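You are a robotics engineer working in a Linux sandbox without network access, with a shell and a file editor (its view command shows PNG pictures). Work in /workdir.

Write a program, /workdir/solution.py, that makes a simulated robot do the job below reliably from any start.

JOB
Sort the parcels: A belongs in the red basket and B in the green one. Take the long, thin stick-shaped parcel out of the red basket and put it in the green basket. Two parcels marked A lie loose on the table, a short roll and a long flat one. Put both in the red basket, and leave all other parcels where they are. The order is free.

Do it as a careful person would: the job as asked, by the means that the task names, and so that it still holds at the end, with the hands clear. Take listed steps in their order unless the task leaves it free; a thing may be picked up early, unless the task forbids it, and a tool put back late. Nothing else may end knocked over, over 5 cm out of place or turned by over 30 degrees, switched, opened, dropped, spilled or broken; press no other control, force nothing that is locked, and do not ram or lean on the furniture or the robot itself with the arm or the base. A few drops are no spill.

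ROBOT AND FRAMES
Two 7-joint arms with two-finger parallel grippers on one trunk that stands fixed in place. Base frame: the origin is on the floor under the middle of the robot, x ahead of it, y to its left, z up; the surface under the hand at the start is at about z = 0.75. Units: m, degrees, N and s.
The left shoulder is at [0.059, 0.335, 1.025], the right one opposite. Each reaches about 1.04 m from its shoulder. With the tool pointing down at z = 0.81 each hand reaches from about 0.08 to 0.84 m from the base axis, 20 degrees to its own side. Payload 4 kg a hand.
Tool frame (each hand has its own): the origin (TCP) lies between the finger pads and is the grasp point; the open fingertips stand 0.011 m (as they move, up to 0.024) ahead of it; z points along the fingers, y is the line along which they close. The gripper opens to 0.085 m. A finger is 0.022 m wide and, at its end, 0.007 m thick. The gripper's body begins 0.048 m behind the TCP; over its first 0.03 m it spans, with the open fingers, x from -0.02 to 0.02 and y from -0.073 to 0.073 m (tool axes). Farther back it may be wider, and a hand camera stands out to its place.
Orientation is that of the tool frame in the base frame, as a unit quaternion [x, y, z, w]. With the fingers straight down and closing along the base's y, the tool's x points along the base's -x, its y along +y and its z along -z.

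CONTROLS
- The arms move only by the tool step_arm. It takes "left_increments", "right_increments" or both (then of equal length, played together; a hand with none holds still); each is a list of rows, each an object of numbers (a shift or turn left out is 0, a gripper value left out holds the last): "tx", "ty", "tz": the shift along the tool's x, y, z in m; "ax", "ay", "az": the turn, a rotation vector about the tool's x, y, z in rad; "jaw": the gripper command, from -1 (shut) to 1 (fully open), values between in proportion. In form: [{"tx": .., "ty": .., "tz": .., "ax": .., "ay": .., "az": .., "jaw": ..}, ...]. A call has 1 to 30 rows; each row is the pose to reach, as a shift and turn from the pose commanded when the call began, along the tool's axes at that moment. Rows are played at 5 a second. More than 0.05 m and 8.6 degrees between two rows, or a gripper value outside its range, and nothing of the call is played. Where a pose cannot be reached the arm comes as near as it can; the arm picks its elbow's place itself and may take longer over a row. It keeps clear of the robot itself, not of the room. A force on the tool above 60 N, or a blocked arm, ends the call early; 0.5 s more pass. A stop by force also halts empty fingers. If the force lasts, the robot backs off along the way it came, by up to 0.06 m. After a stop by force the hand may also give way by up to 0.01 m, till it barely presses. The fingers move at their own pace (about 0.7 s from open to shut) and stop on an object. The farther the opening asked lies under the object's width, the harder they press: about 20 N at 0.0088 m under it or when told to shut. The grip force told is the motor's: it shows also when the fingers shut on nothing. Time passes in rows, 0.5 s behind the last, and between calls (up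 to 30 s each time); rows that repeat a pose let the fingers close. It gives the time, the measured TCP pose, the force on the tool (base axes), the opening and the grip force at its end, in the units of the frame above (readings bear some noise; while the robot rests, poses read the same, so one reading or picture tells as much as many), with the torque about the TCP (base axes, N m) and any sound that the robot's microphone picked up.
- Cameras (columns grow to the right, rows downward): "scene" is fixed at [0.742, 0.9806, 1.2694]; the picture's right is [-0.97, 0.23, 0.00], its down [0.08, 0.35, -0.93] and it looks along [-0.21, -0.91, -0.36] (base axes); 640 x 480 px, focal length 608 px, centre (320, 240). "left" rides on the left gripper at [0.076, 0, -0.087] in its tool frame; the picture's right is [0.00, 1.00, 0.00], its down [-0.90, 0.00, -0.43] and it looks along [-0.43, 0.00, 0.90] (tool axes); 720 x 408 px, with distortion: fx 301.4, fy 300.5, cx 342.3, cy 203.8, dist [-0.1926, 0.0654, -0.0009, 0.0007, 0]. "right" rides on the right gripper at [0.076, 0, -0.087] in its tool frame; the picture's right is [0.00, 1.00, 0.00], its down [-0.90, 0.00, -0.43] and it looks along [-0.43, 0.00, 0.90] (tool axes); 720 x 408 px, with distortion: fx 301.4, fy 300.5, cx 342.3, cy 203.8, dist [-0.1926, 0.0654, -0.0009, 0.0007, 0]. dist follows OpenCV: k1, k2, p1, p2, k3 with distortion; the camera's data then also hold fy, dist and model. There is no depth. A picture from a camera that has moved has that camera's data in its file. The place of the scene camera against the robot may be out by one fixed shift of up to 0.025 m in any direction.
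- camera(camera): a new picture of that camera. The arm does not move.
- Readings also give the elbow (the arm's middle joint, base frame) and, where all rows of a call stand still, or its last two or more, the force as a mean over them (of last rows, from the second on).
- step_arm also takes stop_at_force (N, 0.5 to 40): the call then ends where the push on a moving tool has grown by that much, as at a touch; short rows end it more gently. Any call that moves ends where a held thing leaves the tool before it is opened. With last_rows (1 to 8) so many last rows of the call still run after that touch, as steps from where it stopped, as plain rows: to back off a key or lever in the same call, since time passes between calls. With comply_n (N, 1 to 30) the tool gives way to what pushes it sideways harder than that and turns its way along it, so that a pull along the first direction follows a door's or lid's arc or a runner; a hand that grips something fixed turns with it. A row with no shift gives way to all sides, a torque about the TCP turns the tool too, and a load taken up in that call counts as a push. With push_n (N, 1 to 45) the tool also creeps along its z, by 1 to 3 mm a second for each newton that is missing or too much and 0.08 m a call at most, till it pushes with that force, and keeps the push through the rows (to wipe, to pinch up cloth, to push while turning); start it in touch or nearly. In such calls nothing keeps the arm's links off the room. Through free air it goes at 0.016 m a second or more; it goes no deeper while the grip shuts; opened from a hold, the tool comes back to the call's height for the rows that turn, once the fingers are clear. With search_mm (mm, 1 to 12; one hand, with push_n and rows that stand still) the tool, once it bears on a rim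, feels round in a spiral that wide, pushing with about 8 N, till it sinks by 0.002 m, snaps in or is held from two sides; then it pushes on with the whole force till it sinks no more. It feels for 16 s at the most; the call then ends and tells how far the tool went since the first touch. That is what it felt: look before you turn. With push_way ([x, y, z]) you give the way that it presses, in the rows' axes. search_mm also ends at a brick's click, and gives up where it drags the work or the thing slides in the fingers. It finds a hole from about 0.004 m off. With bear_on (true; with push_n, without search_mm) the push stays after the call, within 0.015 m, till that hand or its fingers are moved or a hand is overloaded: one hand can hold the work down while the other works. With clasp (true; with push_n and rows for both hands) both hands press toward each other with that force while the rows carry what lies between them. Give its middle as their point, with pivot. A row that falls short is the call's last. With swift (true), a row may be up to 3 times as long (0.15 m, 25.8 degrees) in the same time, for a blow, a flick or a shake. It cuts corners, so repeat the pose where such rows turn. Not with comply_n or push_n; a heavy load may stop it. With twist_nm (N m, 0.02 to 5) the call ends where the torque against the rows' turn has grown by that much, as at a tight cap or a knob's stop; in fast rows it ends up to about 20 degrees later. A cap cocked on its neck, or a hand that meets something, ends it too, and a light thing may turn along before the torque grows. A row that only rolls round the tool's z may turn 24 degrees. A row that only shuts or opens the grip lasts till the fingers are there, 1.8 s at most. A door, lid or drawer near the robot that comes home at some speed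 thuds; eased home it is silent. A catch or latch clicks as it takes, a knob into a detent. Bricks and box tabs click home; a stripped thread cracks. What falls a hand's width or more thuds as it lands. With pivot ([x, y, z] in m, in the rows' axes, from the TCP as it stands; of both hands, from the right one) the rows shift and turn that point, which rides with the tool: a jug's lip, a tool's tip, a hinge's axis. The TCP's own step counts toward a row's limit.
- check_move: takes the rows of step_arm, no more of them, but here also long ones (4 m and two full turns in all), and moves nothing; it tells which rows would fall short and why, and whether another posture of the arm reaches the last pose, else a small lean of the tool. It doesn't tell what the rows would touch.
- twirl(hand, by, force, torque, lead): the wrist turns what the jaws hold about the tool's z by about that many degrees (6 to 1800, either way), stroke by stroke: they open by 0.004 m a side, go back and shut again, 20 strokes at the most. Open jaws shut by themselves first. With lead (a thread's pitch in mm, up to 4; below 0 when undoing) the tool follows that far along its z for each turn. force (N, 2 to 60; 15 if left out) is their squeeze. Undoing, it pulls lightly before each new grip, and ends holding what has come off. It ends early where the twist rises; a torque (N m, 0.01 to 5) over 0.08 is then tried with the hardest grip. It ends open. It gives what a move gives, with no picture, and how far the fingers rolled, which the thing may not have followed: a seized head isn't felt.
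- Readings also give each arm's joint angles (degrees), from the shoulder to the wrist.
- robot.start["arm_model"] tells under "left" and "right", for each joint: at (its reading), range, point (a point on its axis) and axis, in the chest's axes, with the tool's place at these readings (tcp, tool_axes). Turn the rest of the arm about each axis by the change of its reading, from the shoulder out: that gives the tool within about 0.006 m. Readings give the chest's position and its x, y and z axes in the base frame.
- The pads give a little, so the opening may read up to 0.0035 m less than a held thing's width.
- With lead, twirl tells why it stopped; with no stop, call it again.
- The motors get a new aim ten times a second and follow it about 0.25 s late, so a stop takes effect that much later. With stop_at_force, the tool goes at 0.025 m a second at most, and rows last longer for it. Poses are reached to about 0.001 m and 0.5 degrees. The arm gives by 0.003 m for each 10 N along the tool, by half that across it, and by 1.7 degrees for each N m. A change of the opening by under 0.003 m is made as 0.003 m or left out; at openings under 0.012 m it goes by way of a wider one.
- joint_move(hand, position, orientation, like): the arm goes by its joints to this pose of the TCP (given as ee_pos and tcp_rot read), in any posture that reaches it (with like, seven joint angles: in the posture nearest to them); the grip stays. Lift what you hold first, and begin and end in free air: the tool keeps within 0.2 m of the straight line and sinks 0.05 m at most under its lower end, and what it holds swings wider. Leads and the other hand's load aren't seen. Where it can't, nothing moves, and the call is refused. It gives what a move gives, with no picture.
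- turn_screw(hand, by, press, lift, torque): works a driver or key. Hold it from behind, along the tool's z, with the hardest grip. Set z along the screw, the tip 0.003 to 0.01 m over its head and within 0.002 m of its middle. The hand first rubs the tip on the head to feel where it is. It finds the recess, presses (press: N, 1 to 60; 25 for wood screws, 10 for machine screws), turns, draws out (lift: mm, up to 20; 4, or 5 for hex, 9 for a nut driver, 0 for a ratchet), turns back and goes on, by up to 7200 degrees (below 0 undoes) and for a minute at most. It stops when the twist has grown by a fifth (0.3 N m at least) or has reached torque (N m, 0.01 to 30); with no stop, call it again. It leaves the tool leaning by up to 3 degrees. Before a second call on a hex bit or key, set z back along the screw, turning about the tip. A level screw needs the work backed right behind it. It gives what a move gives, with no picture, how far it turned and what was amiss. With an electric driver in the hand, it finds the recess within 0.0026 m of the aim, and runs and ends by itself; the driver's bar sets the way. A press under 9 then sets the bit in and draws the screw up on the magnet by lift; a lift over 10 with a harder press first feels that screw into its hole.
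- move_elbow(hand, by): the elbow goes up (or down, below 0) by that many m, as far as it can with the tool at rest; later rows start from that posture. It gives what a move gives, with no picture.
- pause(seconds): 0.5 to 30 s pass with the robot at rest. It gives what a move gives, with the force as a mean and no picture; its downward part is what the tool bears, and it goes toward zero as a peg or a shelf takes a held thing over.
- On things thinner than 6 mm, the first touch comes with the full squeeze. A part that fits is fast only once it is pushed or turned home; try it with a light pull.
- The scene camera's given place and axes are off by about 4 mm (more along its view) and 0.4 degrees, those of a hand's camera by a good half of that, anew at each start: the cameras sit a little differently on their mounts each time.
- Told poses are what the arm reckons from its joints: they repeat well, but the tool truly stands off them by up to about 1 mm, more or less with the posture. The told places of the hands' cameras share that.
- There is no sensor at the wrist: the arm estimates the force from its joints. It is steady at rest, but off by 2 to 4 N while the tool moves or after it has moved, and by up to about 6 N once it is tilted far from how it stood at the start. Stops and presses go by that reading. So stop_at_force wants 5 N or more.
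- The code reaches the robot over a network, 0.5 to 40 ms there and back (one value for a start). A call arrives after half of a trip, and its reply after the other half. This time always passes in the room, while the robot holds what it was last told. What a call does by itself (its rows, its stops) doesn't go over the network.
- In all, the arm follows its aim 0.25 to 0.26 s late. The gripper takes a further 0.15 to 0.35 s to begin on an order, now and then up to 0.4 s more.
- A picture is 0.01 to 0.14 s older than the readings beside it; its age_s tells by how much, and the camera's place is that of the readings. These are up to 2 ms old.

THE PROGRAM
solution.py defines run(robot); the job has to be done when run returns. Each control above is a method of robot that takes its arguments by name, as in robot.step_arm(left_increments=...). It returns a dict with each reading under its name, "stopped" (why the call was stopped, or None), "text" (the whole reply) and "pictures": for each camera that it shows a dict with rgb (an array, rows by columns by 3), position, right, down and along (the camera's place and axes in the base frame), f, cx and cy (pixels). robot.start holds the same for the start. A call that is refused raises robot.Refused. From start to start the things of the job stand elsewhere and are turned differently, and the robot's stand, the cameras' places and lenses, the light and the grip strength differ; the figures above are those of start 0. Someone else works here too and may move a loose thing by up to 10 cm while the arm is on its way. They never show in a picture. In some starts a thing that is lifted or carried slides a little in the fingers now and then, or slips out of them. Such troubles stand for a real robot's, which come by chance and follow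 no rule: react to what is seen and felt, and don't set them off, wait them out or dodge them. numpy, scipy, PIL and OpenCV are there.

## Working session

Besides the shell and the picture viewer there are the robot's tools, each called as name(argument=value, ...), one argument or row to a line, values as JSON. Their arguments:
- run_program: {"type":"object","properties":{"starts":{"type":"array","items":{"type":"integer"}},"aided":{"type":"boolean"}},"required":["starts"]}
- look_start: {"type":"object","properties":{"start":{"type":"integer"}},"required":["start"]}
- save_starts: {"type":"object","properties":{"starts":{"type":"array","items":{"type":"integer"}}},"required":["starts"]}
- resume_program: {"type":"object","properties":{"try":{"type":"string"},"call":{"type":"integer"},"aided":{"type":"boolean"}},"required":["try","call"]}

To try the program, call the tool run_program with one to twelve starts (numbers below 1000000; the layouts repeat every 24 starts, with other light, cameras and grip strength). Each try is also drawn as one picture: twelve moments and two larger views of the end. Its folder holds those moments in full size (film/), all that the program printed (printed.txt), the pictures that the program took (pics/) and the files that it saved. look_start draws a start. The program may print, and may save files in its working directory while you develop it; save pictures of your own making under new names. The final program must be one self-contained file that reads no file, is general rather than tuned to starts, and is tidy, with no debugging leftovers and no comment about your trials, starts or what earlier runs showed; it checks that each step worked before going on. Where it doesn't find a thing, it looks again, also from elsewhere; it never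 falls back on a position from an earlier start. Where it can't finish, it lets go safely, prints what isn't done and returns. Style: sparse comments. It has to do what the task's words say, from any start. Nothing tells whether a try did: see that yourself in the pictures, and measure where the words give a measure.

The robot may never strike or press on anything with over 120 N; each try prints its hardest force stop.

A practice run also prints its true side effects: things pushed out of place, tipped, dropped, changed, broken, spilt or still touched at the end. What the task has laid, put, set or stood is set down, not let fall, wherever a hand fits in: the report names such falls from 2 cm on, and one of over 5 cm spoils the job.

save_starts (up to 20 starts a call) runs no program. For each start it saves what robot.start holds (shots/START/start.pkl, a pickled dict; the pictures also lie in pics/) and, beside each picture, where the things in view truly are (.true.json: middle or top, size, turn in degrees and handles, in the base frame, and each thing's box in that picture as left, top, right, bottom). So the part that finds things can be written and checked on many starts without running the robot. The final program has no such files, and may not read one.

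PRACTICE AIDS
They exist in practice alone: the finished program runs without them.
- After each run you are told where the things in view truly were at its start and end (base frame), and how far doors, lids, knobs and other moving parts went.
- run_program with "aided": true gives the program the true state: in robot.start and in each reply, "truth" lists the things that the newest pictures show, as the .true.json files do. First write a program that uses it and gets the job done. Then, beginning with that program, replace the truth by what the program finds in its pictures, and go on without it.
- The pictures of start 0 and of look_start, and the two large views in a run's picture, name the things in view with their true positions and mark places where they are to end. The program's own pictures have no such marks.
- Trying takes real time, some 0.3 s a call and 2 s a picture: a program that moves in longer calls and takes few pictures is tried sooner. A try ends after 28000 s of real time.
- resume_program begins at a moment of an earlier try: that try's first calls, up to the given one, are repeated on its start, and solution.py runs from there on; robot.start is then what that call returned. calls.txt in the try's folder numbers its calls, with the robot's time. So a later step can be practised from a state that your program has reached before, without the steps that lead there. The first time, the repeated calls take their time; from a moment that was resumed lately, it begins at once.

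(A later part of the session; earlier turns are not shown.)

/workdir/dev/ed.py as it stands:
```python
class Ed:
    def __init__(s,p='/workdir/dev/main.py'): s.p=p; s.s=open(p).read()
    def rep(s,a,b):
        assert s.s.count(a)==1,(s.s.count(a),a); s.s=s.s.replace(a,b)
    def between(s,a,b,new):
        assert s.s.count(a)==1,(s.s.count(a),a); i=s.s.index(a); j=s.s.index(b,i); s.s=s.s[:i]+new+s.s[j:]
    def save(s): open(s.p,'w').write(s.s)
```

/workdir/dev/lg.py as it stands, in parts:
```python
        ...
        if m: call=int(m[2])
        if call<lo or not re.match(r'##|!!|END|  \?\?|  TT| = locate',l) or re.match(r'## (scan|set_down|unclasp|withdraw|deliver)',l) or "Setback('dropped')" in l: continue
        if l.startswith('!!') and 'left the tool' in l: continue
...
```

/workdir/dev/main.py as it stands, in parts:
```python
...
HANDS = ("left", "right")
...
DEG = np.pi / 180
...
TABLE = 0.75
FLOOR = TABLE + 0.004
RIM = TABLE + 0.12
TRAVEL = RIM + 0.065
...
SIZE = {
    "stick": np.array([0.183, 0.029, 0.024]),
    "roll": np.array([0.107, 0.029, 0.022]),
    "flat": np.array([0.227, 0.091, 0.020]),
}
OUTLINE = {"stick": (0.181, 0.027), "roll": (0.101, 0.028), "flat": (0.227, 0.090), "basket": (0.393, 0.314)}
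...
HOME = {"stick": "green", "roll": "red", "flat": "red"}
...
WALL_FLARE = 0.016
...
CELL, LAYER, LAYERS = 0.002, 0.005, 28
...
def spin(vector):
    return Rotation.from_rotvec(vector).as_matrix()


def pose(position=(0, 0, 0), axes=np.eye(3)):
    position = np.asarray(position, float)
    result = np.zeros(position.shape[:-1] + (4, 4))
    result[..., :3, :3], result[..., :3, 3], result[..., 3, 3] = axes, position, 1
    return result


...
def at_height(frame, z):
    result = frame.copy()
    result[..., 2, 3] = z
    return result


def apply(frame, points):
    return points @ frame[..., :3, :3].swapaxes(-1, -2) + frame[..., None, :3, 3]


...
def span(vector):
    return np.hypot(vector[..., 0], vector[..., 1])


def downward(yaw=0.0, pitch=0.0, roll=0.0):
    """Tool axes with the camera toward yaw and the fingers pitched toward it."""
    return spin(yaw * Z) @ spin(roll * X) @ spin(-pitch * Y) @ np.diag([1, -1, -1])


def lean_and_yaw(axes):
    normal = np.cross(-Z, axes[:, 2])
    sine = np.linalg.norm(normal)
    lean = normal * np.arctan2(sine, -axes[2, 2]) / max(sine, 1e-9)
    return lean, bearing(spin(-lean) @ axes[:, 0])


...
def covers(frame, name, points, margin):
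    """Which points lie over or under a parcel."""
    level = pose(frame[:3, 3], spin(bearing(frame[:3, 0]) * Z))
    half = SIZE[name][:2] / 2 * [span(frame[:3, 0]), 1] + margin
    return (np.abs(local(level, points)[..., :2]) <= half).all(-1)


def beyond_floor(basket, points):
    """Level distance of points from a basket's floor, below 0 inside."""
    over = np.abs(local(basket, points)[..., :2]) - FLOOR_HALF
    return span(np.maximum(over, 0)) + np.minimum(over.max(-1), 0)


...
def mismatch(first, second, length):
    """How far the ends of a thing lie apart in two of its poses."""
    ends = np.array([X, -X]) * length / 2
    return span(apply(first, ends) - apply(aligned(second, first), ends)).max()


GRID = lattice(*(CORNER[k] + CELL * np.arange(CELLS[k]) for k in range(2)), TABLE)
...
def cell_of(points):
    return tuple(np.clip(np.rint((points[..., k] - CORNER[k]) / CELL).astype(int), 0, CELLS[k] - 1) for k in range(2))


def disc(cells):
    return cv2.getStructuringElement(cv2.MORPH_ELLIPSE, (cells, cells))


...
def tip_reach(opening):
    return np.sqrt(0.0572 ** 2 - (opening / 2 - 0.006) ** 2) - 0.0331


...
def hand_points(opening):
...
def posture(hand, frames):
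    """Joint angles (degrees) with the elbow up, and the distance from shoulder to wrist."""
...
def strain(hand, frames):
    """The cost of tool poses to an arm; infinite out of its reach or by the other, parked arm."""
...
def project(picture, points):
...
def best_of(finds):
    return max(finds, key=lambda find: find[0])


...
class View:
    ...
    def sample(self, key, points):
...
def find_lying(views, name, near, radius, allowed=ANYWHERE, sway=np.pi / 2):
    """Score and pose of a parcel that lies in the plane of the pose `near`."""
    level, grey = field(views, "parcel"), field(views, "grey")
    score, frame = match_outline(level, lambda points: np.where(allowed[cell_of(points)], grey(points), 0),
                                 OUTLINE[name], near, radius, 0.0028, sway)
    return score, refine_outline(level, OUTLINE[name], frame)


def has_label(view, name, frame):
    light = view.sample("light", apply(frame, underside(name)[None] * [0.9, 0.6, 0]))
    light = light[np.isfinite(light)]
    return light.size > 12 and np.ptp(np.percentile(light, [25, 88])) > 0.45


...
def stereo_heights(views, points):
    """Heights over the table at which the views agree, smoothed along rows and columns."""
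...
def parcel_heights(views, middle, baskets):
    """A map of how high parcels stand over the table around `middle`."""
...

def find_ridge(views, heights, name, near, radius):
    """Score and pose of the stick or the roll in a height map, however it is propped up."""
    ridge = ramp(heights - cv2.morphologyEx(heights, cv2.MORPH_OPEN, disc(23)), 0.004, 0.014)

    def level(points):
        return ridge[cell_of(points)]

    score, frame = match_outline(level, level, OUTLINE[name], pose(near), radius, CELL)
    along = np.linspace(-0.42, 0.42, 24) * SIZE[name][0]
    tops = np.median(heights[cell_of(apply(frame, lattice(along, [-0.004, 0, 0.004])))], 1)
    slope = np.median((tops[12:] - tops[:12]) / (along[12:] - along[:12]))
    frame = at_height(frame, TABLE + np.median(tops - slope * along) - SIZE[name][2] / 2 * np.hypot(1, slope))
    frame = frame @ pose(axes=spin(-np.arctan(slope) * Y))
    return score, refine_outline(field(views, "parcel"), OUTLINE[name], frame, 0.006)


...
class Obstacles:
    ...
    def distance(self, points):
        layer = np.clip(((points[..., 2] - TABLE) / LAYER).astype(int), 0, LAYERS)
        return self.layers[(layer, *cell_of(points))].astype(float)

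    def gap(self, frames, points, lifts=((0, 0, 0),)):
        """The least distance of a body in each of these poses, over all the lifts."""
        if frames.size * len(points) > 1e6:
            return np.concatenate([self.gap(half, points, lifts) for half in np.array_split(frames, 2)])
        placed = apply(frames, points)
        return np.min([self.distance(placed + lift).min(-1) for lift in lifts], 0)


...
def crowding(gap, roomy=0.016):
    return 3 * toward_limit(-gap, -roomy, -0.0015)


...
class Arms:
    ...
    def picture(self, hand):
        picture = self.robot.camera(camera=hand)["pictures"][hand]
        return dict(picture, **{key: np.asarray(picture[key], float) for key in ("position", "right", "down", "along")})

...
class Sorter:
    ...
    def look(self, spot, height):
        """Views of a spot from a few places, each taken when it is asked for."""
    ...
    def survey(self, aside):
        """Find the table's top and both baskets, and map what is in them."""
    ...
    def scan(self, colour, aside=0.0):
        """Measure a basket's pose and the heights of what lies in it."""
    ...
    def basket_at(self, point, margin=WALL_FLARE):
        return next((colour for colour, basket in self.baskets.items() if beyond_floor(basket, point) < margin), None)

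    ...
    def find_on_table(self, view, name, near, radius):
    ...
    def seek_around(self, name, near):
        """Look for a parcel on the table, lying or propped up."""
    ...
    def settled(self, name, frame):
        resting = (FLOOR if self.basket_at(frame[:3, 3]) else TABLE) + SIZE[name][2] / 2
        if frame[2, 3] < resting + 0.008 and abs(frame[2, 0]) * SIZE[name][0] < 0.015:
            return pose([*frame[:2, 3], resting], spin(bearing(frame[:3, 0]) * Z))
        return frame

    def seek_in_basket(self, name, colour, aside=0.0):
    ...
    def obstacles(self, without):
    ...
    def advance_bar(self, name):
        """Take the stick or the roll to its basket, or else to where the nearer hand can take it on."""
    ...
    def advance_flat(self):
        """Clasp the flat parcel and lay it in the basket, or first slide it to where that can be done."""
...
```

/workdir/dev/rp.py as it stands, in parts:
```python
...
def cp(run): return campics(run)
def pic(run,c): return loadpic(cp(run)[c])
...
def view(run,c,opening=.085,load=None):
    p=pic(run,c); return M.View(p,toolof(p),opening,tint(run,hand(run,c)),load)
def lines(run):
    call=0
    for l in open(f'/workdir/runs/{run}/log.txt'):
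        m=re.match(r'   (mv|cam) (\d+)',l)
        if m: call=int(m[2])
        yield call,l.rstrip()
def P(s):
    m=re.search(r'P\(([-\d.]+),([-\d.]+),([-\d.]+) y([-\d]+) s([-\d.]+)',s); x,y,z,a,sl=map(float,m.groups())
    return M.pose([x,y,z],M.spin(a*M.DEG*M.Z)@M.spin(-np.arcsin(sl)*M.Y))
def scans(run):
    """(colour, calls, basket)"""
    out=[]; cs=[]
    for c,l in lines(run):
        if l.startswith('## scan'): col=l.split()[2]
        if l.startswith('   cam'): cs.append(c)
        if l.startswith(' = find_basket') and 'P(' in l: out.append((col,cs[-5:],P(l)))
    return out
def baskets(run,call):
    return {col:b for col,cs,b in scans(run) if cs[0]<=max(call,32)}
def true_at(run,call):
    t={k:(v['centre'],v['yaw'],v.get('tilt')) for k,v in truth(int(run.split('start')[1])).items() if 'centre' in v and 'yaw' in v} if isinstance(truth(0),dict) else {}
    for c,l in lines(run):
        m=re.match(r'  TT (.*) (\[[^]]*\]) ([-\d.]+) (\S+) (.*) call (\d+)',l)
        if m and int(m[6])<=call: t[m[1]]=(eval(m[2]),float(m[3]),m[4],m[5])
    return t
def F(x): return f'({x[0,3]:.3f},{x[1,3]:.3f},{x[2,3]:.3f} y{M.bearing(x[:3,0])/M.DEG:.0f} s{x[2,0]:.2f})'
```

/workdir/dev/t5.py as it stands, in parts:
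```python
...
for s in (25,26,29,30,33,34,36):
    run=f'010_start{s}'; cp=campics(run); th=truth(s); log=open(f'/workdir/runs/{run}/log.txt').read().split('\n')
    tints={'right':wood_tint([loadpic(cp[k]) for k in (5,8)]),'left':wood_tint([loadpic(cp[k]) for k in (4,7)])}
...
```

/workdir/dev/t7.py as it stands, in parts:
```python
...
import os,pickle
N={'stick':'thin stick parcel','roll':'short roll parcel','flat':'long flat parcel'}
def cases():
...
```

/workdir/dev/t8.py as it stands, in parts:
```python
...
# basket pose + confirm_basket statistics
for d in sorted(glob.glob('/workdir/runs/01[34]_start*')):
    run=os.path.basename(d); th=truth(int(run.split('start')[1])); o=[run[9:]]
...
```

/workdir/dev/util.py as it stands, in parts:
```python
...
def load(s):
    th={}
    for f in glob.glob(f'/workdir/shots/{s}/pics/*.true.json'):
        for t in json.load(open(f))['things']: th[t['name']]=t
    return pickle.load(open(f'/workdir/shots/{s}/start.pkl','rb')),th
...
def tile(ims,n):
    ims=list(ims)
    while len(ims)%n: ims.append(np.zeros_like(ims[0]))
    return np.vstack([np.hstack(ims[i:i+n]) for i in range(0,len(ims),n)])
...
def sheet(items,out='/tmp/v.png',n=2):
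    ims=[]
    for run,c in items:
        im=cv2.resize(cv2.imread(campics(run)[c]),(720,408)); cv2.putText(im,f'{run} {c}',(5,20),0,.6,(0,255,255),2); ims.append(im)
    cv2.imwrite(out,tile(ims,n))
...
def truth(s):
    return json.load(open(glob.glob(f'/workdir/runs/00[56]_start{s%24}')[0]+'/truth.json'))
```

```bash
cd /workdir/dev; python3 - <<'E'
from ed import Ed
e=Ed()
e.between('    inner, outer = (view.sample(colour','    heights = cv2.erode(heights, disc(9))','''    rim = view.sample(colour, apply(basket, ring * (np.r_[OUTLINE["basket"], 0] / 2 - 0.014)))
''')
e.between('    misplaced = np.sum(inner','\n\ndef find_lying','''    return np.sum(rim < 0.5) < 6 + 0.1 * np.isfinite(rim).sum() and np.sum(tops > 0.5) * (2 * CELL) ** 2 < 0.0015
''')
e.save()
E
python3 t5.py
cat >> rp.py <<'E'
class Rob: start={}; Refused=KeyboardInterrupt
def sorter(run,upto=0):
    """A Sorter with the survey and all scans up to a call replayed."""
    S=M.Sorter(Rob()); S.arms.miss=lambda g:0
    S.overview=lambda a:[view(run,c) for c in sorted(cp(run))[:4]]
    sc=scans(run); first=[i for i,s in enumerate(sc) if s[0]=='red'][0]
    S.scan=lambda c,a=0:None; S.survey(0); del S.scan
    for i,s in enumerate(sc):
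        if i in (first-1,first) or (i>first and s[1][-1]<=upto): rescan(S,run,s)
    return S
def rescan(S,run,s):
    S.baskets[s[0]]=s[2]; S.look=lambda *a:(view(run,k) for k in s[1]); S.scan(s[0])
E
cat > t9.py <<'E'
from rp import *
import sys
fr=M.find_ridge; fl=M.find_lying; out=[]
def g(*a,**k): r=fr(*a,**k); out.append(f'R{r[0]:.2f}'); return r
M.find_ridge=g
for run in sys.argv[1:]:
    S=sorter(run); sc={s[1][-1]:s for s in scans(run)}; cams=[]; print('==',run)
    for c,l in lines(run):
        if l.startswith('## deliver'): name=l.split()[2]
        if l.startswith('   cam'): cams.append(c)
        if 'find_basket' in l and c in sc and c>32: rescan(S,run,sc[c])
        if l.startswith(' = locate') and 'None' not in l: S.parcels[name]=P(l); S.astray.discard(name)
        if 'find_ridge' in l:
            out.clear()
            if c in sc: f=S.seek_in_basket(name,sc[c][0]); k=sc[c][0]
            else:
                S.look=lambda *a:(view(run,k) for k in cams[-5:]); S.astray.add(name); p=pic(run,cams[-5]); k='table'
                f=S.seek_around(name,p['position']+[.04,0,0])
            t=[v for n,v in true_at(run,c).items() if name in n][0]
            err=None if f is None else M.mismatch(M.pose(t[0],M.spin(t[1]*M.DEG*M.Z)),f,M.SIZE[name][0])
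            ctr=sc[c][2][:3,3] if c in sc else p['position']; inb=S.basket_at(np.array(t[0]))
            should=(inb==k) if c in sc else (inb is None and M.span(ctr-t[0])<.18)
            if f is not None or should or max(out)>'R0.3': print(c,name,k,*out,'MISS' if f is None and should else '-' if f is None else f'err {err*1e3:.0f} dz {(f[2,3]-t[0][2])*1e3:.0f}',end=' | ')
    print()
E
python3 t9.py 011_start{3,11,4,5,1} > /tmp/a.txt 2>&1 & python3 t9.py 011_start{16,7,13,22,8} > /tmp/b.txt 2>&1; wait; cat /tmp/a.txt /tmp/b.txt | cut -c1-900
```

```text
25 ['s:022', 's:042', 's:042', 'r:024', 'f:034']
26 ['s:034', 's:044', 's:044', 's:043', 's:044', 's:044', 'r:034', 'f:034']
29 ['s:022', 's:043', 's:022', 's:023', 's:042', 's:022', 's:021', 's:022', 's:034', 'r:024', 'f:014']
30 ['s:034', 'r:044']
33 ['s:034', 'r:034', 'f:024']
34 ['r:024', 'f:023']
36 ['s:043', 'r:044', 'f:034']
139.348
== 011_start3
30 stick red R0.84 err 3 dz 0 | 63 stick table R0.01 err 4 dz -3 | 88 stick green R0.06 R0.09 MISS | 98 stick table R0.58 err 6 dz -3 | 126 stick green R0.08 R0.11 MISS | 154 stick green R0.06 R0.14 MISS | 182 stick green R0.06 R0.10 MISS | 206 roll red R0.80 err 2 dz 0 | 
== 011_start11
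30 stick red R0.81 err 6 dz 0 | 62 stick table R0.11 MISS | 94 stick table R0.92 err 4 dz 0 | 139 roll table R0.91 err 5 dz 0 | 163 roll red R0.29 MISS | 173 roll table R0.50 - | 214 roll red R0.30 MISS | 242 roll red R0.30 MISS | 270 roll red R0.32 MISS | 
== 011_start4
50 stick red R0.76 err 3 dz 0 | 82 stick table R0.43 - | 113 stick table R0.19 err 6 dz 0 | 139 stick green R0.97 err 3 dz -2 | 187 roll table R0.48 MISS | 
== 011_start5
30 stick red R0.82 err 4 dz 0 | 105 stick table R0.20 err 5 dz 0 | 232 roll table R0.22 err 5 dz 0 | 272 roll table R0.33 err 22 dz 0 | 304 roll table R0.56 err 206 dz 0 | 333 roll table R0.58 err 266 dz 0 | 393 roll red R0.51 err 234 dz 4 | 
== 011_start1
30 stick red R0.85 err 5 dz 0 | 60 stick red R0.77 err 4 dz 0 | 92 stick red R0.77 err 3 dz 0 | 124 stick red R0.83 err 4 dz 0 | 154 stick red R0.84 err 3 dz 0 | 194 stick green R0.93 err 5 dz -2 | 241 roll table R0.50 - | 
== 011_start16
30 stick red R0.87 err 4 dz 0 | 62 stick table R0.41 err 5 dz 0 | 199 roll table R0.08 err 5 dz -2 | 257 roll table R0.56 err 20 dz 8 | 286 roll red R0.97 err 2 dz 0 | 
== 011_start7
30 stick red R0.83 err 2 dz 0 | 94 stick table R0.01 err 3 dz -3 | 127 stick table R0.96 err 3 dz 0 | 151 stick green R0.90 err 2 dz 0 | 240 roll table R0.85 err 2 dz 0 | 
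== 011_start13
30 stick red R0.81 err 4 dz 0 | 61 stick red R0.85 err 4 dz 0 | 91 stick red R0.77 err 3 dz 0 | 121 stick red R0.81 err 3 dz 0 | 153 stick table R0.18 MISS | 187 stick green R0.08 R0.03 MISS | 197 stick table R0.47 - | 220 stick green R0.92 err 8 dz -4 | 266 roll table R0.32 - | 287 roll red R0.52 err 4 dz 0 | 
== 011_start22
30 stick red R0.77 err 2 dz 0 | 60 stick red R0.69 err 7 dz 0 | 90 stick red R0.78 err 2 dz 0 | 122 stick table R0.05 err 1 dz -3 | 158 stick table R0.35 err 3 dz 0 | 185 stick green R0.92 err 0 dz -1 | 238 roll red R0.69 err 4 dz 0 | 248 roll table R0.87 err 3 dz 0 | 
== 011_start8
30 stick red R0.76 err 3 dz 0 | 60 stick red R0.76 err 3 dz 0 | 92 stick red R0.55 err 3 dz 4 | 114 stick red R0.54 err 4 dz 4 | 136 stick red R0.58 err 3 dz 3 | 158 stick red R0.57 err 3 dz 3 | 180 stick red R0.57 err 3 dz 3 | 202 stick red R0.59 err 3 dz 3 | 224 stick red R0.59 err 3 dz 3 | 246 stick red R0.57 err 3 dz 4 | 268 stick red R0.59 err 3 dz 3 | 290 stick red R0.55 err 3 dz 4 | 312 stick red R0.55 err 3 dz 5 | 
```

```bash
cd /workdir/dev; cat > t10.py <<'E'
from rp import *
import sys
ims=[]
for a in sys.argv[1:]:
    run,c,name=a.split(','); c=int(c); run=run if '_' in run else '011_start'+run
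    cs=[k for k in cp(run) if k<=c][-5:]; vs=[view(run,k) for k in cs]; ctr=vs[0].picture['position']+[.04,0,0]
    H=M.parcel_heights(vs,ctr,baskets(run,c)); w=tuple(slice(max(i-115,0),i+115) for i in M.cell_of(ctr))
    raw=M.stereo_heights(vs,M.GRID[w]); s,fr=M.find_ridge(vs,H,name,ctr,.18)
    print(a,round(s,2),F(fr),round(M.find_lying(vs,name,fr,.006,sway=.05)[0],2),[v for n,v in true_at(run,c).items() if name in n])
    f=lambda h: cv2.resize(cv2.applyColorMap((np.clip(h/.15,0,1)*255).astype(np.uint8),cv2.COLORMAP_TURBO)[::-1,::-1],(220,220),interpolation=0)
    rgb=cv2.remap(np.ascontiguousarray(vs[0].picture['rgb'][...,::-1]),M.project(vs[0].picture,M.GRID[w]+.02*M.Z),None,1)[::-1,::-1]
    ims+=[cv2.resize(cv2.convertScaleAbs(rgb,alpha=1.5),(220,220)),f(raw),f(H[w])]
cv2.imwrite('/tmp/v.png',tile(ims,6))
E
python3 t10.py 3,63,stick 7,94,stick 11,62,stick 4,82,stick 13,197,stick 13,153,stick 4,187,roll 11,173,roll 1,241,roll 16,257,roll
```

```text
3,63,stick 0.16 (0.661,0.025,0.810 y-16 s-0.32) 0.02 [([0.54, 0.058, 0.765], -68.0, '90', '[0.75, 0.779]')]
7,94,stick 0.16 (0.607,-0.004,0.784 y-86 s0.67) 0.02 [([0.536, 0.081, 0.765], -82.0, '90', '[0.75, 0.779]')]
11,62,stick 0.11 (0.664,0.030,0.780 y-10 s-0.73) 0.03 [([0.447, -0.063, 0.762], -37.0, '180', '[0.75, 0.774]')]
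4,82,stick 0.48 (0.811,0.049,0.777 y36 s-0.15) 0.38 [([0.81, 0.045, 0.778], 36.0, '10', '[0.75, 0.805]')]
13,197,stick 0.88 (0.647,-0.283,0.879 y36 s0.07) 0.67 [([0.652, -0.285, 0.877], -143.0, '6', '[0.857, 0.897]')]
13,153,stick 0.18 (0.697,0.025,0.798 y-14 s-0.74) 0.02 [([0.442, 0.046, 0.764], -118.0, '3', '[0.749, 0.778]')]
4,187,roll 0.48 (0.653,-0.067,0.831 y-13 s-0.46) 0.04 [([0.462, 0.012, 0.781], -19.0, '180', '[0.77, 0.792]')]
11,173,roll 0.5 (0.674,0.012,0.805 y-32 s-0.76) 0.0 [([0.594, 0.165, 0.769], -91.0, '90', '[0.754, 0.783]')]
1,241,roll 0.5 (0.735,-0.019,0.809 y-11 s-0.65) 0.02 [([-0.063, -0.486, 0.015], -34.0, '90', '[0.0, 0.029]')]
16,257,roll 0.56 (0.536,-0.103,0.779 y-36 s0.89) 0.51 [([0.529, -0.097, 0.763], -50.0, '141', '[0.745, 0.781]')]
```

View /tmp/v.png

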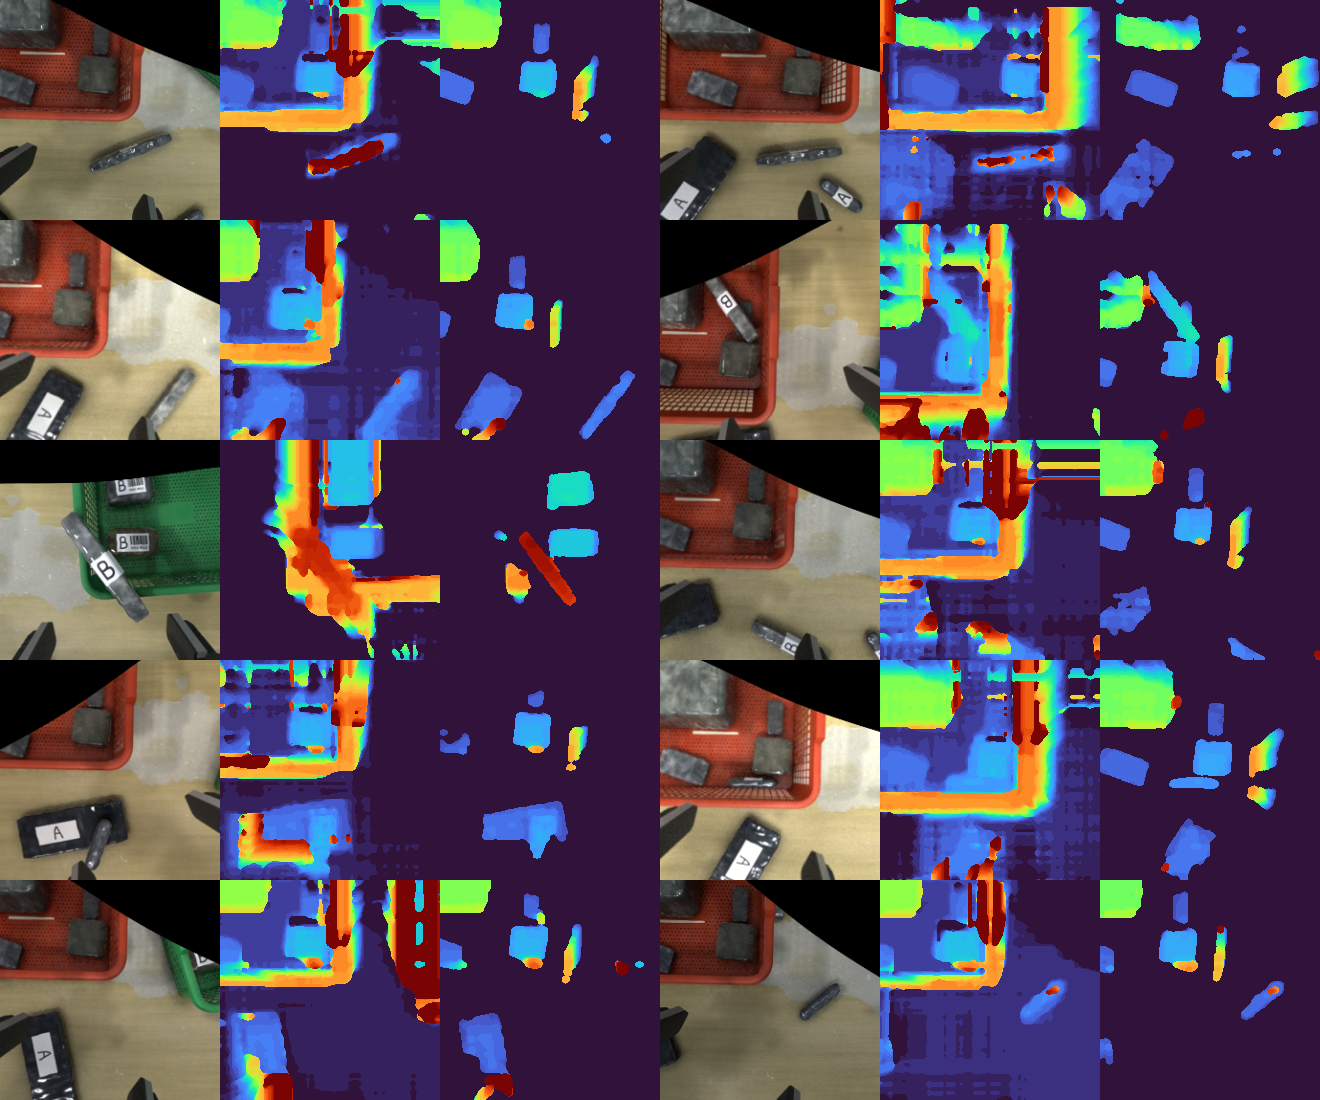

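```bash
cd /workdir/dev; python3 - <<'E'
from ed import Ed
e=Ed()
e.between('            if finds[-1][0] > 0.7 and name','    def settled(','''            if finds[-1][0] > 0.7:
                break
        score, frame = best_of(finds)
        if score > 0.5 or name == "flat":
            return frame if score > 0.5 else None
        heights = parcel_heights(views, near, self.baskets) * (self.inset > 0) * self.free_of({"stick", "roll"} - {name})
        score, frame = find_ridge(views, heights * (self.outside_baskets() | (heights > 0.08)), name, near, 0.18)
        # Basket walls throw up false ridges, but these have no outline.
        outlined = find_lying(views, name, frame, 0.006, sway=3 * DEG)[0] > 0.2
        return self.settled(name, frame) if score > 0.35 and outlined else None

''')
e.rep('''        allowed = self.near_table & self.free_of([] if name == "flat" else set(HOME) - {name})
        for basket in self.baskets.values():
            allowed &= beyond_floor(basket, GRID) > 0
''','''        allowed = self.near_table & self.outside_baskets() & self.free_of([] if name == "flat" else set(HOME) - {name})
''')
e.rep('''    def free_of(''','''    def outside_baskets(self):
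        return np.all([beyond_floor(basket, GRID) > 0 for basket in self.baskets.values()], 0)

    def free_of(''')
e.between('''        if name == "flat":
            inside = beyond''','    def hiding_places','''        inside = beyond_floor(self.baskets[colour], GRID) < WALL_FLARE
        if name == "flat":
            score, frame = best_of(find_lying(views, name, pose([*middle[:2], z]), 0.12, inside)
                                   for z in np.arange(FLOOR + 0.015, RIM - 0.02, 0.018))
            return frame if score > 0.4 and has_label(views[0], name, frame) else None
        inside &= self.free_of({"stick", "roll"} - {name})
        # What has lain in the basket at every scan can be the stick, but not the roll.
        new = heights > self.residents[colour] + 0.01
        for allowed, needed in [(inside, 0.5)] * (name == "stick") + [(inside & new, 0.35)]:
            score, frame = find_ridge(views, heights * allowed, name, middle, 0.19)
            if score > needed:
                return self.settled(name, frame)
        vacant = inside & (cv2.erode(self.residents[colour], disc(7)) == 0)
        score, frame = best_of(find_lying([view], name, pose([*middle[:2], FLOOR + SIZE[name][2] / 2]), 0.19, vacant)
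                               for view in views)
        return frame if score > 0.35 and self.basket_at(frame[:3, 3], 0) else None

''')
e.save()
E
python3 - <<'E'
s=open('/workdir/dev/t9.py').read()
s=s.replace("M.find_ridge=g","M.find_ridge=g\nbo=M.best_of\ndef b(x): r=bo(x); out.append(f'L{r[0]:.2f}'); return r\nM.best_of=b").replace("max(out)>'R0.3'","max(o[1:] for o in out)>'0.22'").replace("if f is not None or should or","if f is not None and out[0][1:]>'0.6' and err<.009: continue\n            if f is not None or should or")
open('/workdir/dev/t9.py','w').write(s)
E
python3 t9.py 011_start{3,11,4,5} > /tmp/a.txt 2>&1 & python3 t9.py 011_start{16,7,13,22,1} 014_start56 > /tmp/b.txt 2>&1; wait; cat /tmp/a.txt /tmp/b.txt | cut -c1-700
```

```text
== 011_start3
88 stick green R0.06 R0.09 L0.34 MISS | 98 stick table L0.30 R0.16 - | 126 stick green R0.08 R0.11 L0.36 err 24 dz -3 | 154 stick green R0.06 R0.14 L0.32 MISS | 182 stick green R0.06 R0.10 L0.36 err 24 dz -3 | 
== 011_start11
62 stick table L0.25 R0.11 MISS | 163 roll red R0.29 L0.56 err 4 dz -4 | 173 roll table L0.14 R0.50 - | 214 roll red R0.30 L0.57 err 4 dz -4 | 242 roll red R0.30 L0.58 err 3 dz -4 | 270 roll red R0.32 L0.62 err 4 dz -4 | 
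== 011_start4
187 roll table L0.37 R0.48 MISS | 
== 011_start5
62 stick table L0.20 R0.27 - | 272 roll table L0.57 err 22 dz 0 | 304 roll table L0.75 err 206 dz 0 | 333 roll table L0.81 err 266 dz 0 | 393 roll red R0.51 err 234 dz 4 | 
== 011_start16

== 011_start7
198 roll table L0.30 R0.26 - | 
== 011_start13
153 stick table L0.24 R0.18 MISS | 187 stick green R0.08 R0.03 L0.08 MISS | 197 stick table L0.42 R0.88 err 6 dz 2 | 266 roll table L0.14 R0.32 - | 287 roll red R0.52 err 4 dz 0 | 
== 011_start22
248 roll table L0.32 R0.52 - | 
== 011_start1
241 roll table L0.16 R0.50 - | 
== 014_start56
61 stick table L0.77 err 185 dz -4 | 269 roll table L1.00 err 107 dz 0 | 293 roll red R0.85 err 209 dz 4 | 
```

```bash
cd /workdir/dev; python3 - <<'E'
from rp import *
run='011_start5'; S=sorter(run); ims=[]
for c in (264,296,325,385):
    v=view(run,c); near=v.picture['position']+[.04,0,0]
    if c<380:
        s,f=M.find_lying([v],'roll',M.pose([*near[:2],.761]),.18,S.outside_baskets()); s2,f2=M.find_lying([v],'stick',f,.05,sway=.1); print(c,round(s,2),F(f),round(s2,2),F(f2),{k[:7]:v for k,v in true_at(run,c).items() if 'stick' in k or 'roll' in k})
sheet([(run,c) for c in (264,296,325,385)]); im=cv2.imread('/tmp/v.png'); cv2.imwrite('/tmp/v.png',cv2.resize(im,None,fx=.75,fy=.75))
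E
```

```text
264 0.55 (0.542,-0.013,0.761 y-27 s0.00) 0.77 (0.579,-0.030,0.761 y-25 s0.00) {'thin st': ([0.576, -0.029, 0.762], -25.0, '180', '[0.75, 0.774]'), 'short r': ([0.695, -0.062, 0.761], 58.0, '0', '[0.75, 0.772]')}
296 0.54 (0.565,0.014,0.761 y-19 s0.00) 0.72 (0.604,0.002,0.761 y-18 s0.00) {'thin st': ([0.6, 0.005, 0.762], -17.0, '180', '[0.75, 0.774]'), 'short r': ([0.695, -0.062, 0.761], 58.0, '0', '[0.75, 0.772]')}
325 0.71 (0.538,0.067,0.761 y-30 s0.00) 0.87 (0.570,0.045,0.761 y-32 s0.00) {'thin st': ([0.567, 0.046, 0.762], -32.0, '0', '[0.75, 0.774]'), 'short r': ([0.695, -0.062, 0.761], 58.0, '0', '[0.75, 0.772]')}
```

View /tmp/v.png

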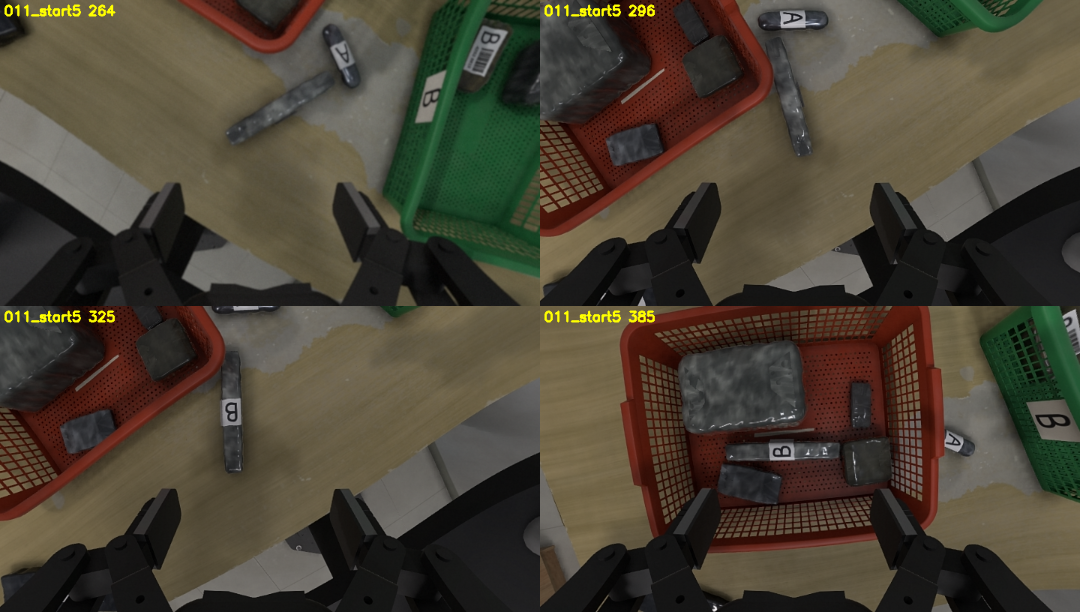

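```bash
cd /workdir/dev; python3 - <<'E'
from ed import Ed
e=Ed()
e.between('    def find_on_table(','        if score > 0.5:\n            self.parcels[name] = frame','''    def find_on_table(self, views, name, near=None):
        """Score and pose of a parcel on the table, around `near` or else anywhere in view."""
        def search(allowed):
            middles = [view.picture["position"] + 0.04 * X if near is None else near for view in views]
            return best_of((*find_lying([view], name, pose([*middle[:2], TABLE + SIZE[name][2] / 2]),
                                        0.48 if near is None else 0.18, allowed), view) for view, middle in zip(views, middles))

        free = self.near_table & self.outside_baskets() & self.free_of([] if name == "flat" else set(HOME) - {name})
        score, frame, view = search(free)
        if name == "roll":
            as_stick, stick = best_of(find_lying([view], "stick", frame, 0.05, sway=6 * DEG) for view in views)
            if as_stick > 0.7 * score:
                score, frame, view = search(free & ~covers(stick, "stick", GRID, 0.003))
        return score + (0.08 if name == "stick" else 0.17 * has_label(view, name, frame)), frame

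    def spot(self, views, name):
        score, frame = self.find_on_table(views, name)
''')
e.between('        views, finds = [], []','        if score > 0.5 or name == "flat"','''        views = []
        for view in self.look(aims[clear.argmax()], 0.32):
            views.append(view)
            score, frame = self.find_on_table(views, name, near)
            if score > 0.7:
                break
''')
e.rep('find_lying([view], "stick", frame, 0.05, sway=6 * DEG)','find_lying([view], "stick", frame, 0.05, free, 6 * DEG)')
e.save()
E
cat > t11.py <<'E'
from rp import *
import sys,time
def G(g,par): 
    t=par@g.frame; l,y=M.lean_and_yaw(t[:3,:3]); return f'G({g.cost:.1f} {g.hand} {np.round(g.frame[:3,3],3)} yaw{y/M.DEG:.0f} z{np.round(t[:3,2],2)} way{np.round(g.way,1)} w{g.opening})'
def stub(S):
    S.slide=lambda n,g,st:print('  slide',n,G(g,S.parcels[n]),*map(F,st))
    S.carry=lambda n,g,sp:print('  carry',n,G(g,S.parcels[n]),F(sp))
    S.carry_flat=lambda g,b:print('  clasp',F(b))
if __name__=='__main__':
  for run,c,n in (('014_start56',72,'stick'),('011_start8',92,'stick'),('011_start16',64,'stick'),('012_start8',67,'roll'),('011_start7',240,'roll'),('011_start4',82,'stick'),('011_start13',197,'stick')):
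    S=sorter(run,c); S.parcels[n]=P([l for k,l in lines(run) if k<=c and l.startswith(' = locate '+n)][-1]); stub(S)
    print(run,F(S.parcels[n])); t=time.time()
    try: S.advance_bar(n)
    except M.Setback as e: print('  ',e)
    print(f'  {time.time()-t:.1f}s')
E
cat > t12.py <<'E'
from t11 import *
import os
for d in sorted(glob.glob('/workdir/runs/01[34]_start*'))+[f'010_start{s}' for s in (33,34,36)]+['011_start11']:
    run=os.path.basename(d); S=sorter(run); th=truth(int(run.split('start')[1]))
    print(run[4:],*[f"{n} {M.span(S.parcels[n][:3,3]-th[k]['centre'])*1e3:.0f}" if n in S.parcels else n+' none' for n,k in (('roll','short roll parcel'),('flat','long flat parcel'))],end='')
    c=[k for k,l in lines(run) if l.startswith(' = locate flat')][0]
    rescan(S,run,[s for s in scans(run) if s[0]=='red' and s[1][-1]<=c][-1]); S.parcels.pop('roll',0); stub(S); t=time.time()
    S.slide=lambda n,g,st:print(f' {g.cost:.1f}',g.kind,round(g.way[2],1),F(S.parcels[n]),F(st[0]),F(st[-1]),f'{time.time()-t:.0f}s')
    try: S.advance_flat()
    except M.Setback as e: print('  ',e)
E
python3 t11.py > /tmp/a.txt 2>&1 & python3 t12.py 2>&1 | sed -E 's/ s-?0.00//g; s/,0.760//g; s/np.float64//; s/0\./\./g' > /tmp/b.txt ; wait; cat /tmp/a.txt /tmp/b.txt
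```

```text
014_start56 (0.857,-0.052,0.762 y171 s0.00)
  slide stick G(4.1 right [-0.027  0.011  0.037] yaw92 z[ 0.45  0.61 -0.66] way[-0.4 -0.6  0.7] w0.0) (0.882,-0.052,0.762 y171 s0.00)
  2.6s
011_start8 (0.798,0.010,0.785 y173 s0.22)
  slide stick G(1.7 left [0.034 0.001 0.039] yaw-69 z[ 0.21 -0.35 -0.91] way[0. 0. 1.] w0.0) (0.798,0.050,0.785 y173 s0.22)
  3.4s
011_start16 (0.798,-0.014,0.762 y-1 s0.00)
   no hand can get at it
  2.5s
012_start8 (0.583,0.034,0.761 y99 s0.00)
  slide roll G(1.5 left [ 0.019 -0.001  0.038] yaw5 z[ 0.46  0.3  -0.84] way[-0.5 -0.3  0.8] w0.0) (0.496,0.011,0.761 y99 s0.00)
  2.3s
011_start7 (0.584,0.211,0.761 y74 s0.00)
  slide roll G(1.3 left [-0.001 -0.001  0.038] yaw10 z[ 0.43  0.34 -0.84] way[-0.4 -0.3  0.8] w0.0) (0.519,0.098,0.761 y74 s0.00)
  2.7s
011_start4 (0.812,0.050,0.777 y36 s-0.15)
  carry stick G(6.3 right [0.024 0.    0.017] yaw36 z[ 0.45  0.32 -0.84] way[0. 0. 1.] w0.056) (0.680,-0.400,0.766 y60 s0.00)
  1.6s
011_start13 (0.648,-0.283,0.871 y36 s0.07)
  carry stick G(3.3 right [-0.049  0.     0.018] yaw36 z[ 0.43  0.31 -0.85] way[0. 0. 1.] w0.066) (0.786,-0.462,0.766 y40 s0.00)
  1.6s
start37 roll 5 flat 3 .2 ('left', (.0), -90, 15) 1.0 (.503,.317 y105) (.517,.284 y105) (.517,.284 y89) 3s
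start38 roll 2 flat 1 .2 ('right', (.0), -90, 15) 1.0 (.491,.121 y118) (.502,.144 y118) (.502,.144 y85) 3s
start39 roll 5 flat 6 .5 ('left', (.0), -90, 0) 1.0 (.398,.520 y20) (.428,.470 y20) (.458,.256 y85) 4s
start40 roll 7 flat 1 .5 ('left', (.0), -90, 0) 1.0 (.411,.322 y109) (.441,.272 y109) (.458,.256 y89) 2s
start41 roll 4 flat 5  clasp (.697,.266,.800 y89)
start42 roll 0 flat 4 .2 ('right', (.0), -90, 15) 1.0 (.446,-.087 y46) (.476,.013 y46) (.517,.116 y86) 3s
start43 roll 2 flat 1 .2 ('left', (.0), -90, 15) 1.0 (.518,.362 y41) (.518,.362 y41) (.517,.256 y86) 7s
start44 roll 2 flat 5 .2 ('right', (.0), -90, 15) 1.0 (.442,.082 y103) (.458,.144 y103) (.458,.144 y86) 2s
start45 roll 2 flat 1 .2 ('right', (.0), 90, 15) 1.0 (.445,.162 y8) (.445,.162 y8) (.502,.172 y-95) 3s
start46 roll 3 flat 2 .2 ('left', (.0), -90, 15) 1.0 (.492,.567 y100) (.537,.417 y100) (.517,.256 y86) 3s
start47 roll 2 flat 3 .3 ('left', (.0), -90, 15) 1.0 (.492,.282 y96) (.458,.256 y96) (.458,.256 y86) 3s
start48 roll 2 flat 3 .2 ('right', (.0), -90, 15) 1.0 (.400,.095 y97) (.460,.145 y97) (.502,.172 y85) 3s
start49 roll 3 flat 2 .2 ('right', (.0), 90, 15) 1.0 (.485,.157 y11) (.485,.157 y11) (.561,.172 y-94) 3s
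start50 roll 6 flat 2 .5 ('left', (.0), -90, 0) 1.0 (.388,.431 y88) (.388,.431 y88) (.458,.256 y86) 3s
start51 roll 2 flat 4 .5 ('left', (.0), -90, 0) 1.0 (.429,.420 y45) (.459,.370 y45) (.517,.284 y89) 4s
start52 roll 1 flat 2  clasp (.701,.163,.826 y89)
start53 roll none flat 5 .2 ('left', (.0), -90, 15) 1.0 (.474,.512 y60) (.534,.362 y60) (.517,.256 y86) 3s
start54 roll 2 flat 2 .2 ('left', (.0), -90, 15) 1.0 (.475,.454 y103) (.576,.284 y103) (.576,.284 y89) 3s
start55 roll 2 flat 0 .2 ('left', (.0), -90, 15) 1.0 (.463,.312 y144) (.478,.262 y144) (.517,.256 y86) 3s
start56 roll 3 flat 4 .8 ('left', (.0), -90, 15) 1.0 (.554,.316 y93) (.532,.256 y93) (.532,.256 y85) 2s
start33 roll 2 flat 8 .2 ('left', (.0), -90, 15) 1.0 (.432,-.148 y101) (.458,.088 y101) (.458,.088 y88) 2s
start34 roll 7 flat 3 .2 ('left', (.0), -90, 15) 1.0 (.385,.583 y138) (.445,.483 y138) (.473,.284 y86) 3s
start36 roll 4 flat 1 .2 ('left', (.0), -90, 15) 1.0 (.499,.285 y31) (.529,.235 y31) (.576,.228 y89) 4s
start11 roll none flat 5 .2 ('left', (.0), -90, 15) 1.0 (.409,.195 y150) (.424,.195 y150) (.473,.228 y89) 4s
```

```bash
cd /workdir/dev; cat > t13.py <<'E'
from t11 import *
from main import *
for run,c,n in (('014_start56',72,'stick'),('011_start16',64,'stick')):
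    S=sorter(run,c); par=S.parcels[n]=P([l for k,l in lines(run) if k<=c and l.startswith(' = locate '+n)][-1]); ob=S.obstacles(n)
    print({k:F(b) for k,b in S.baskets.items()})
    rows=[]
    for a,yaw,p,r in itertools.product((-.066,-.033,0,.033,.066),range(0,360,15),(-42,-30,-15,0,15,30,42,52),(0,-15,15,-28,28,-40,40)):
        ax=downward(yaw*DEG,p*DEG,r*DEG); t=par@pose(np.array([a,0,.012])-ax@(-.011*np.sign(p),.007*np.sign(r),tip_reach(0))); rows.append((a,yaw,p,r,t))
    T=np.array([r[4] for r in rows]); g=ob.gap(T,hand_points(0)); 
    for h in HANDS:
        s=strain(h,T); s2=strain(h,at_height(T,TRAVEL)); ok=g>.002; print(h,ok.sum(),(ok&np.isfinite(s)).sum(),(ok&np.isfinite(s+s2)).sum())
        for k in np.argsort(s+crowding(g))[:4]:
            if np.isfinite(s[k]+crowding(g[k])): print('  ',rows[k][:4],round(g[k],3),s[k].round(1),s2[k].round(1),posture(h,T[k])[0].round(),posture(h,T[k])[1].round(3))
E
python3 t13.py; python3 -c "
import pickle;m=pickle.load(open('/workdir/shots/0/start.pkl','rb'))['arm_model'];print([j['range'] for j in m['right']['joints']] if 'joints' in m['right'] else m['right'].keys())"
```

```text
{'green': '(0.834,-0.527,0.851 y21 s0.00)', 'red': '(0.764,0.147,0.858 y-92 s0.00)'}
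left 125 0 0
right 125 0 0
{'green': '(0.853,-0.259,0.851 y-78 s0.00)', 'red': '(0.713,0.194,0.858 y-91 s0.00)'}
left 0 0 0
right 0 0 0
dict_keys(['at', 'range', 'point', 'axis', 'slides', 'tcp', 'tool_axes'])
```

```bash
cd /workdir/dev; cat > t13b.py <<'E'
from t11 import *
from main import *
ims=[]
for run,c,n in (('014_start56',72,'stick'),('011_start16',64,'stick')):
    S=sorter(run,c); par=S.parcels[n]=P([l for k,l in lines(run) if k<=c and l.startswith(' = locate '+n)][-1]); ob=S.obstacles(n)
    for p in (15,30,42):
        ax=downward(81*DEG,p*DEG,0); t=pose(par[:3,3]+.012*Z-ax@(-.011,0,tip_reach(0)),ax); pts=hand_points(0); d=ob.distance(apply(t,pts)); print(p,d.min(),pts[d.argmin()],strain('right',t),posture('right',t))
    im=np.dstack([(ob.layers[k]==0)*255 for k in (2,12,22)]).astype(np.uint8); im[covers(par,n,GRID,0)]=(0,255,0); ims.append(im[100:500,150:700][::-1,::-1])
cv2.imwrite('/tmp/v.png',np.hstack(ims))
E
python3 t13b.py
```

```text
15 0.0 [0.011      0.         0.02378444] inf (array([ 14.71287117,  84.77328679,   0.        ,   0.        ,
       -13.70934487,  89.10274808,  65.76606486]), np.float64(0.8151543783948743))
30 0.0 [0.011      0.         0.02378444] inf (array([  9.2341741 ,  86.81343392,   0.        ,   0.        ,
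       -28.53466837,  83.79600152,  72.53561105]), np.float64(0.7837352691936134))
42 0.0 [ 0.011      -0.008       0.02378444] inf (array([  5.12621448,  89.67026965,   0.        ,   0.        ,
       -41.09128575,  80.84953059,  79.18688351]), np.float64(0.7664179624565776))
15 0.0 [ 0.0196      0.0048     -0.05048622] inf (array([ 18.58528934,  84.46361718,   0.        ,   0.        ,
       -13.26618396,  88.50432737,  61.94403342]), np.float64(0.7696901991092292))
30 0.0 [-0.0198      0.0574     -0.05924311] inf (array([ 12.91412313,  83.12153903,   0.        ,   8.12933787,
       -28.2933034 ,  78.14302925,  71.39573909]), np.float64(0.7331904702012672))
42 0.0 [-0.0196      0.0508     -0.05048622] 0.49202922190330683 (array([  8.59657427,  77.3725172 ,   0.        ,  28.83157641,
       -44.14388693,  66.31972632,  88.18473451]), np.float64(0.7123564699205678))
```

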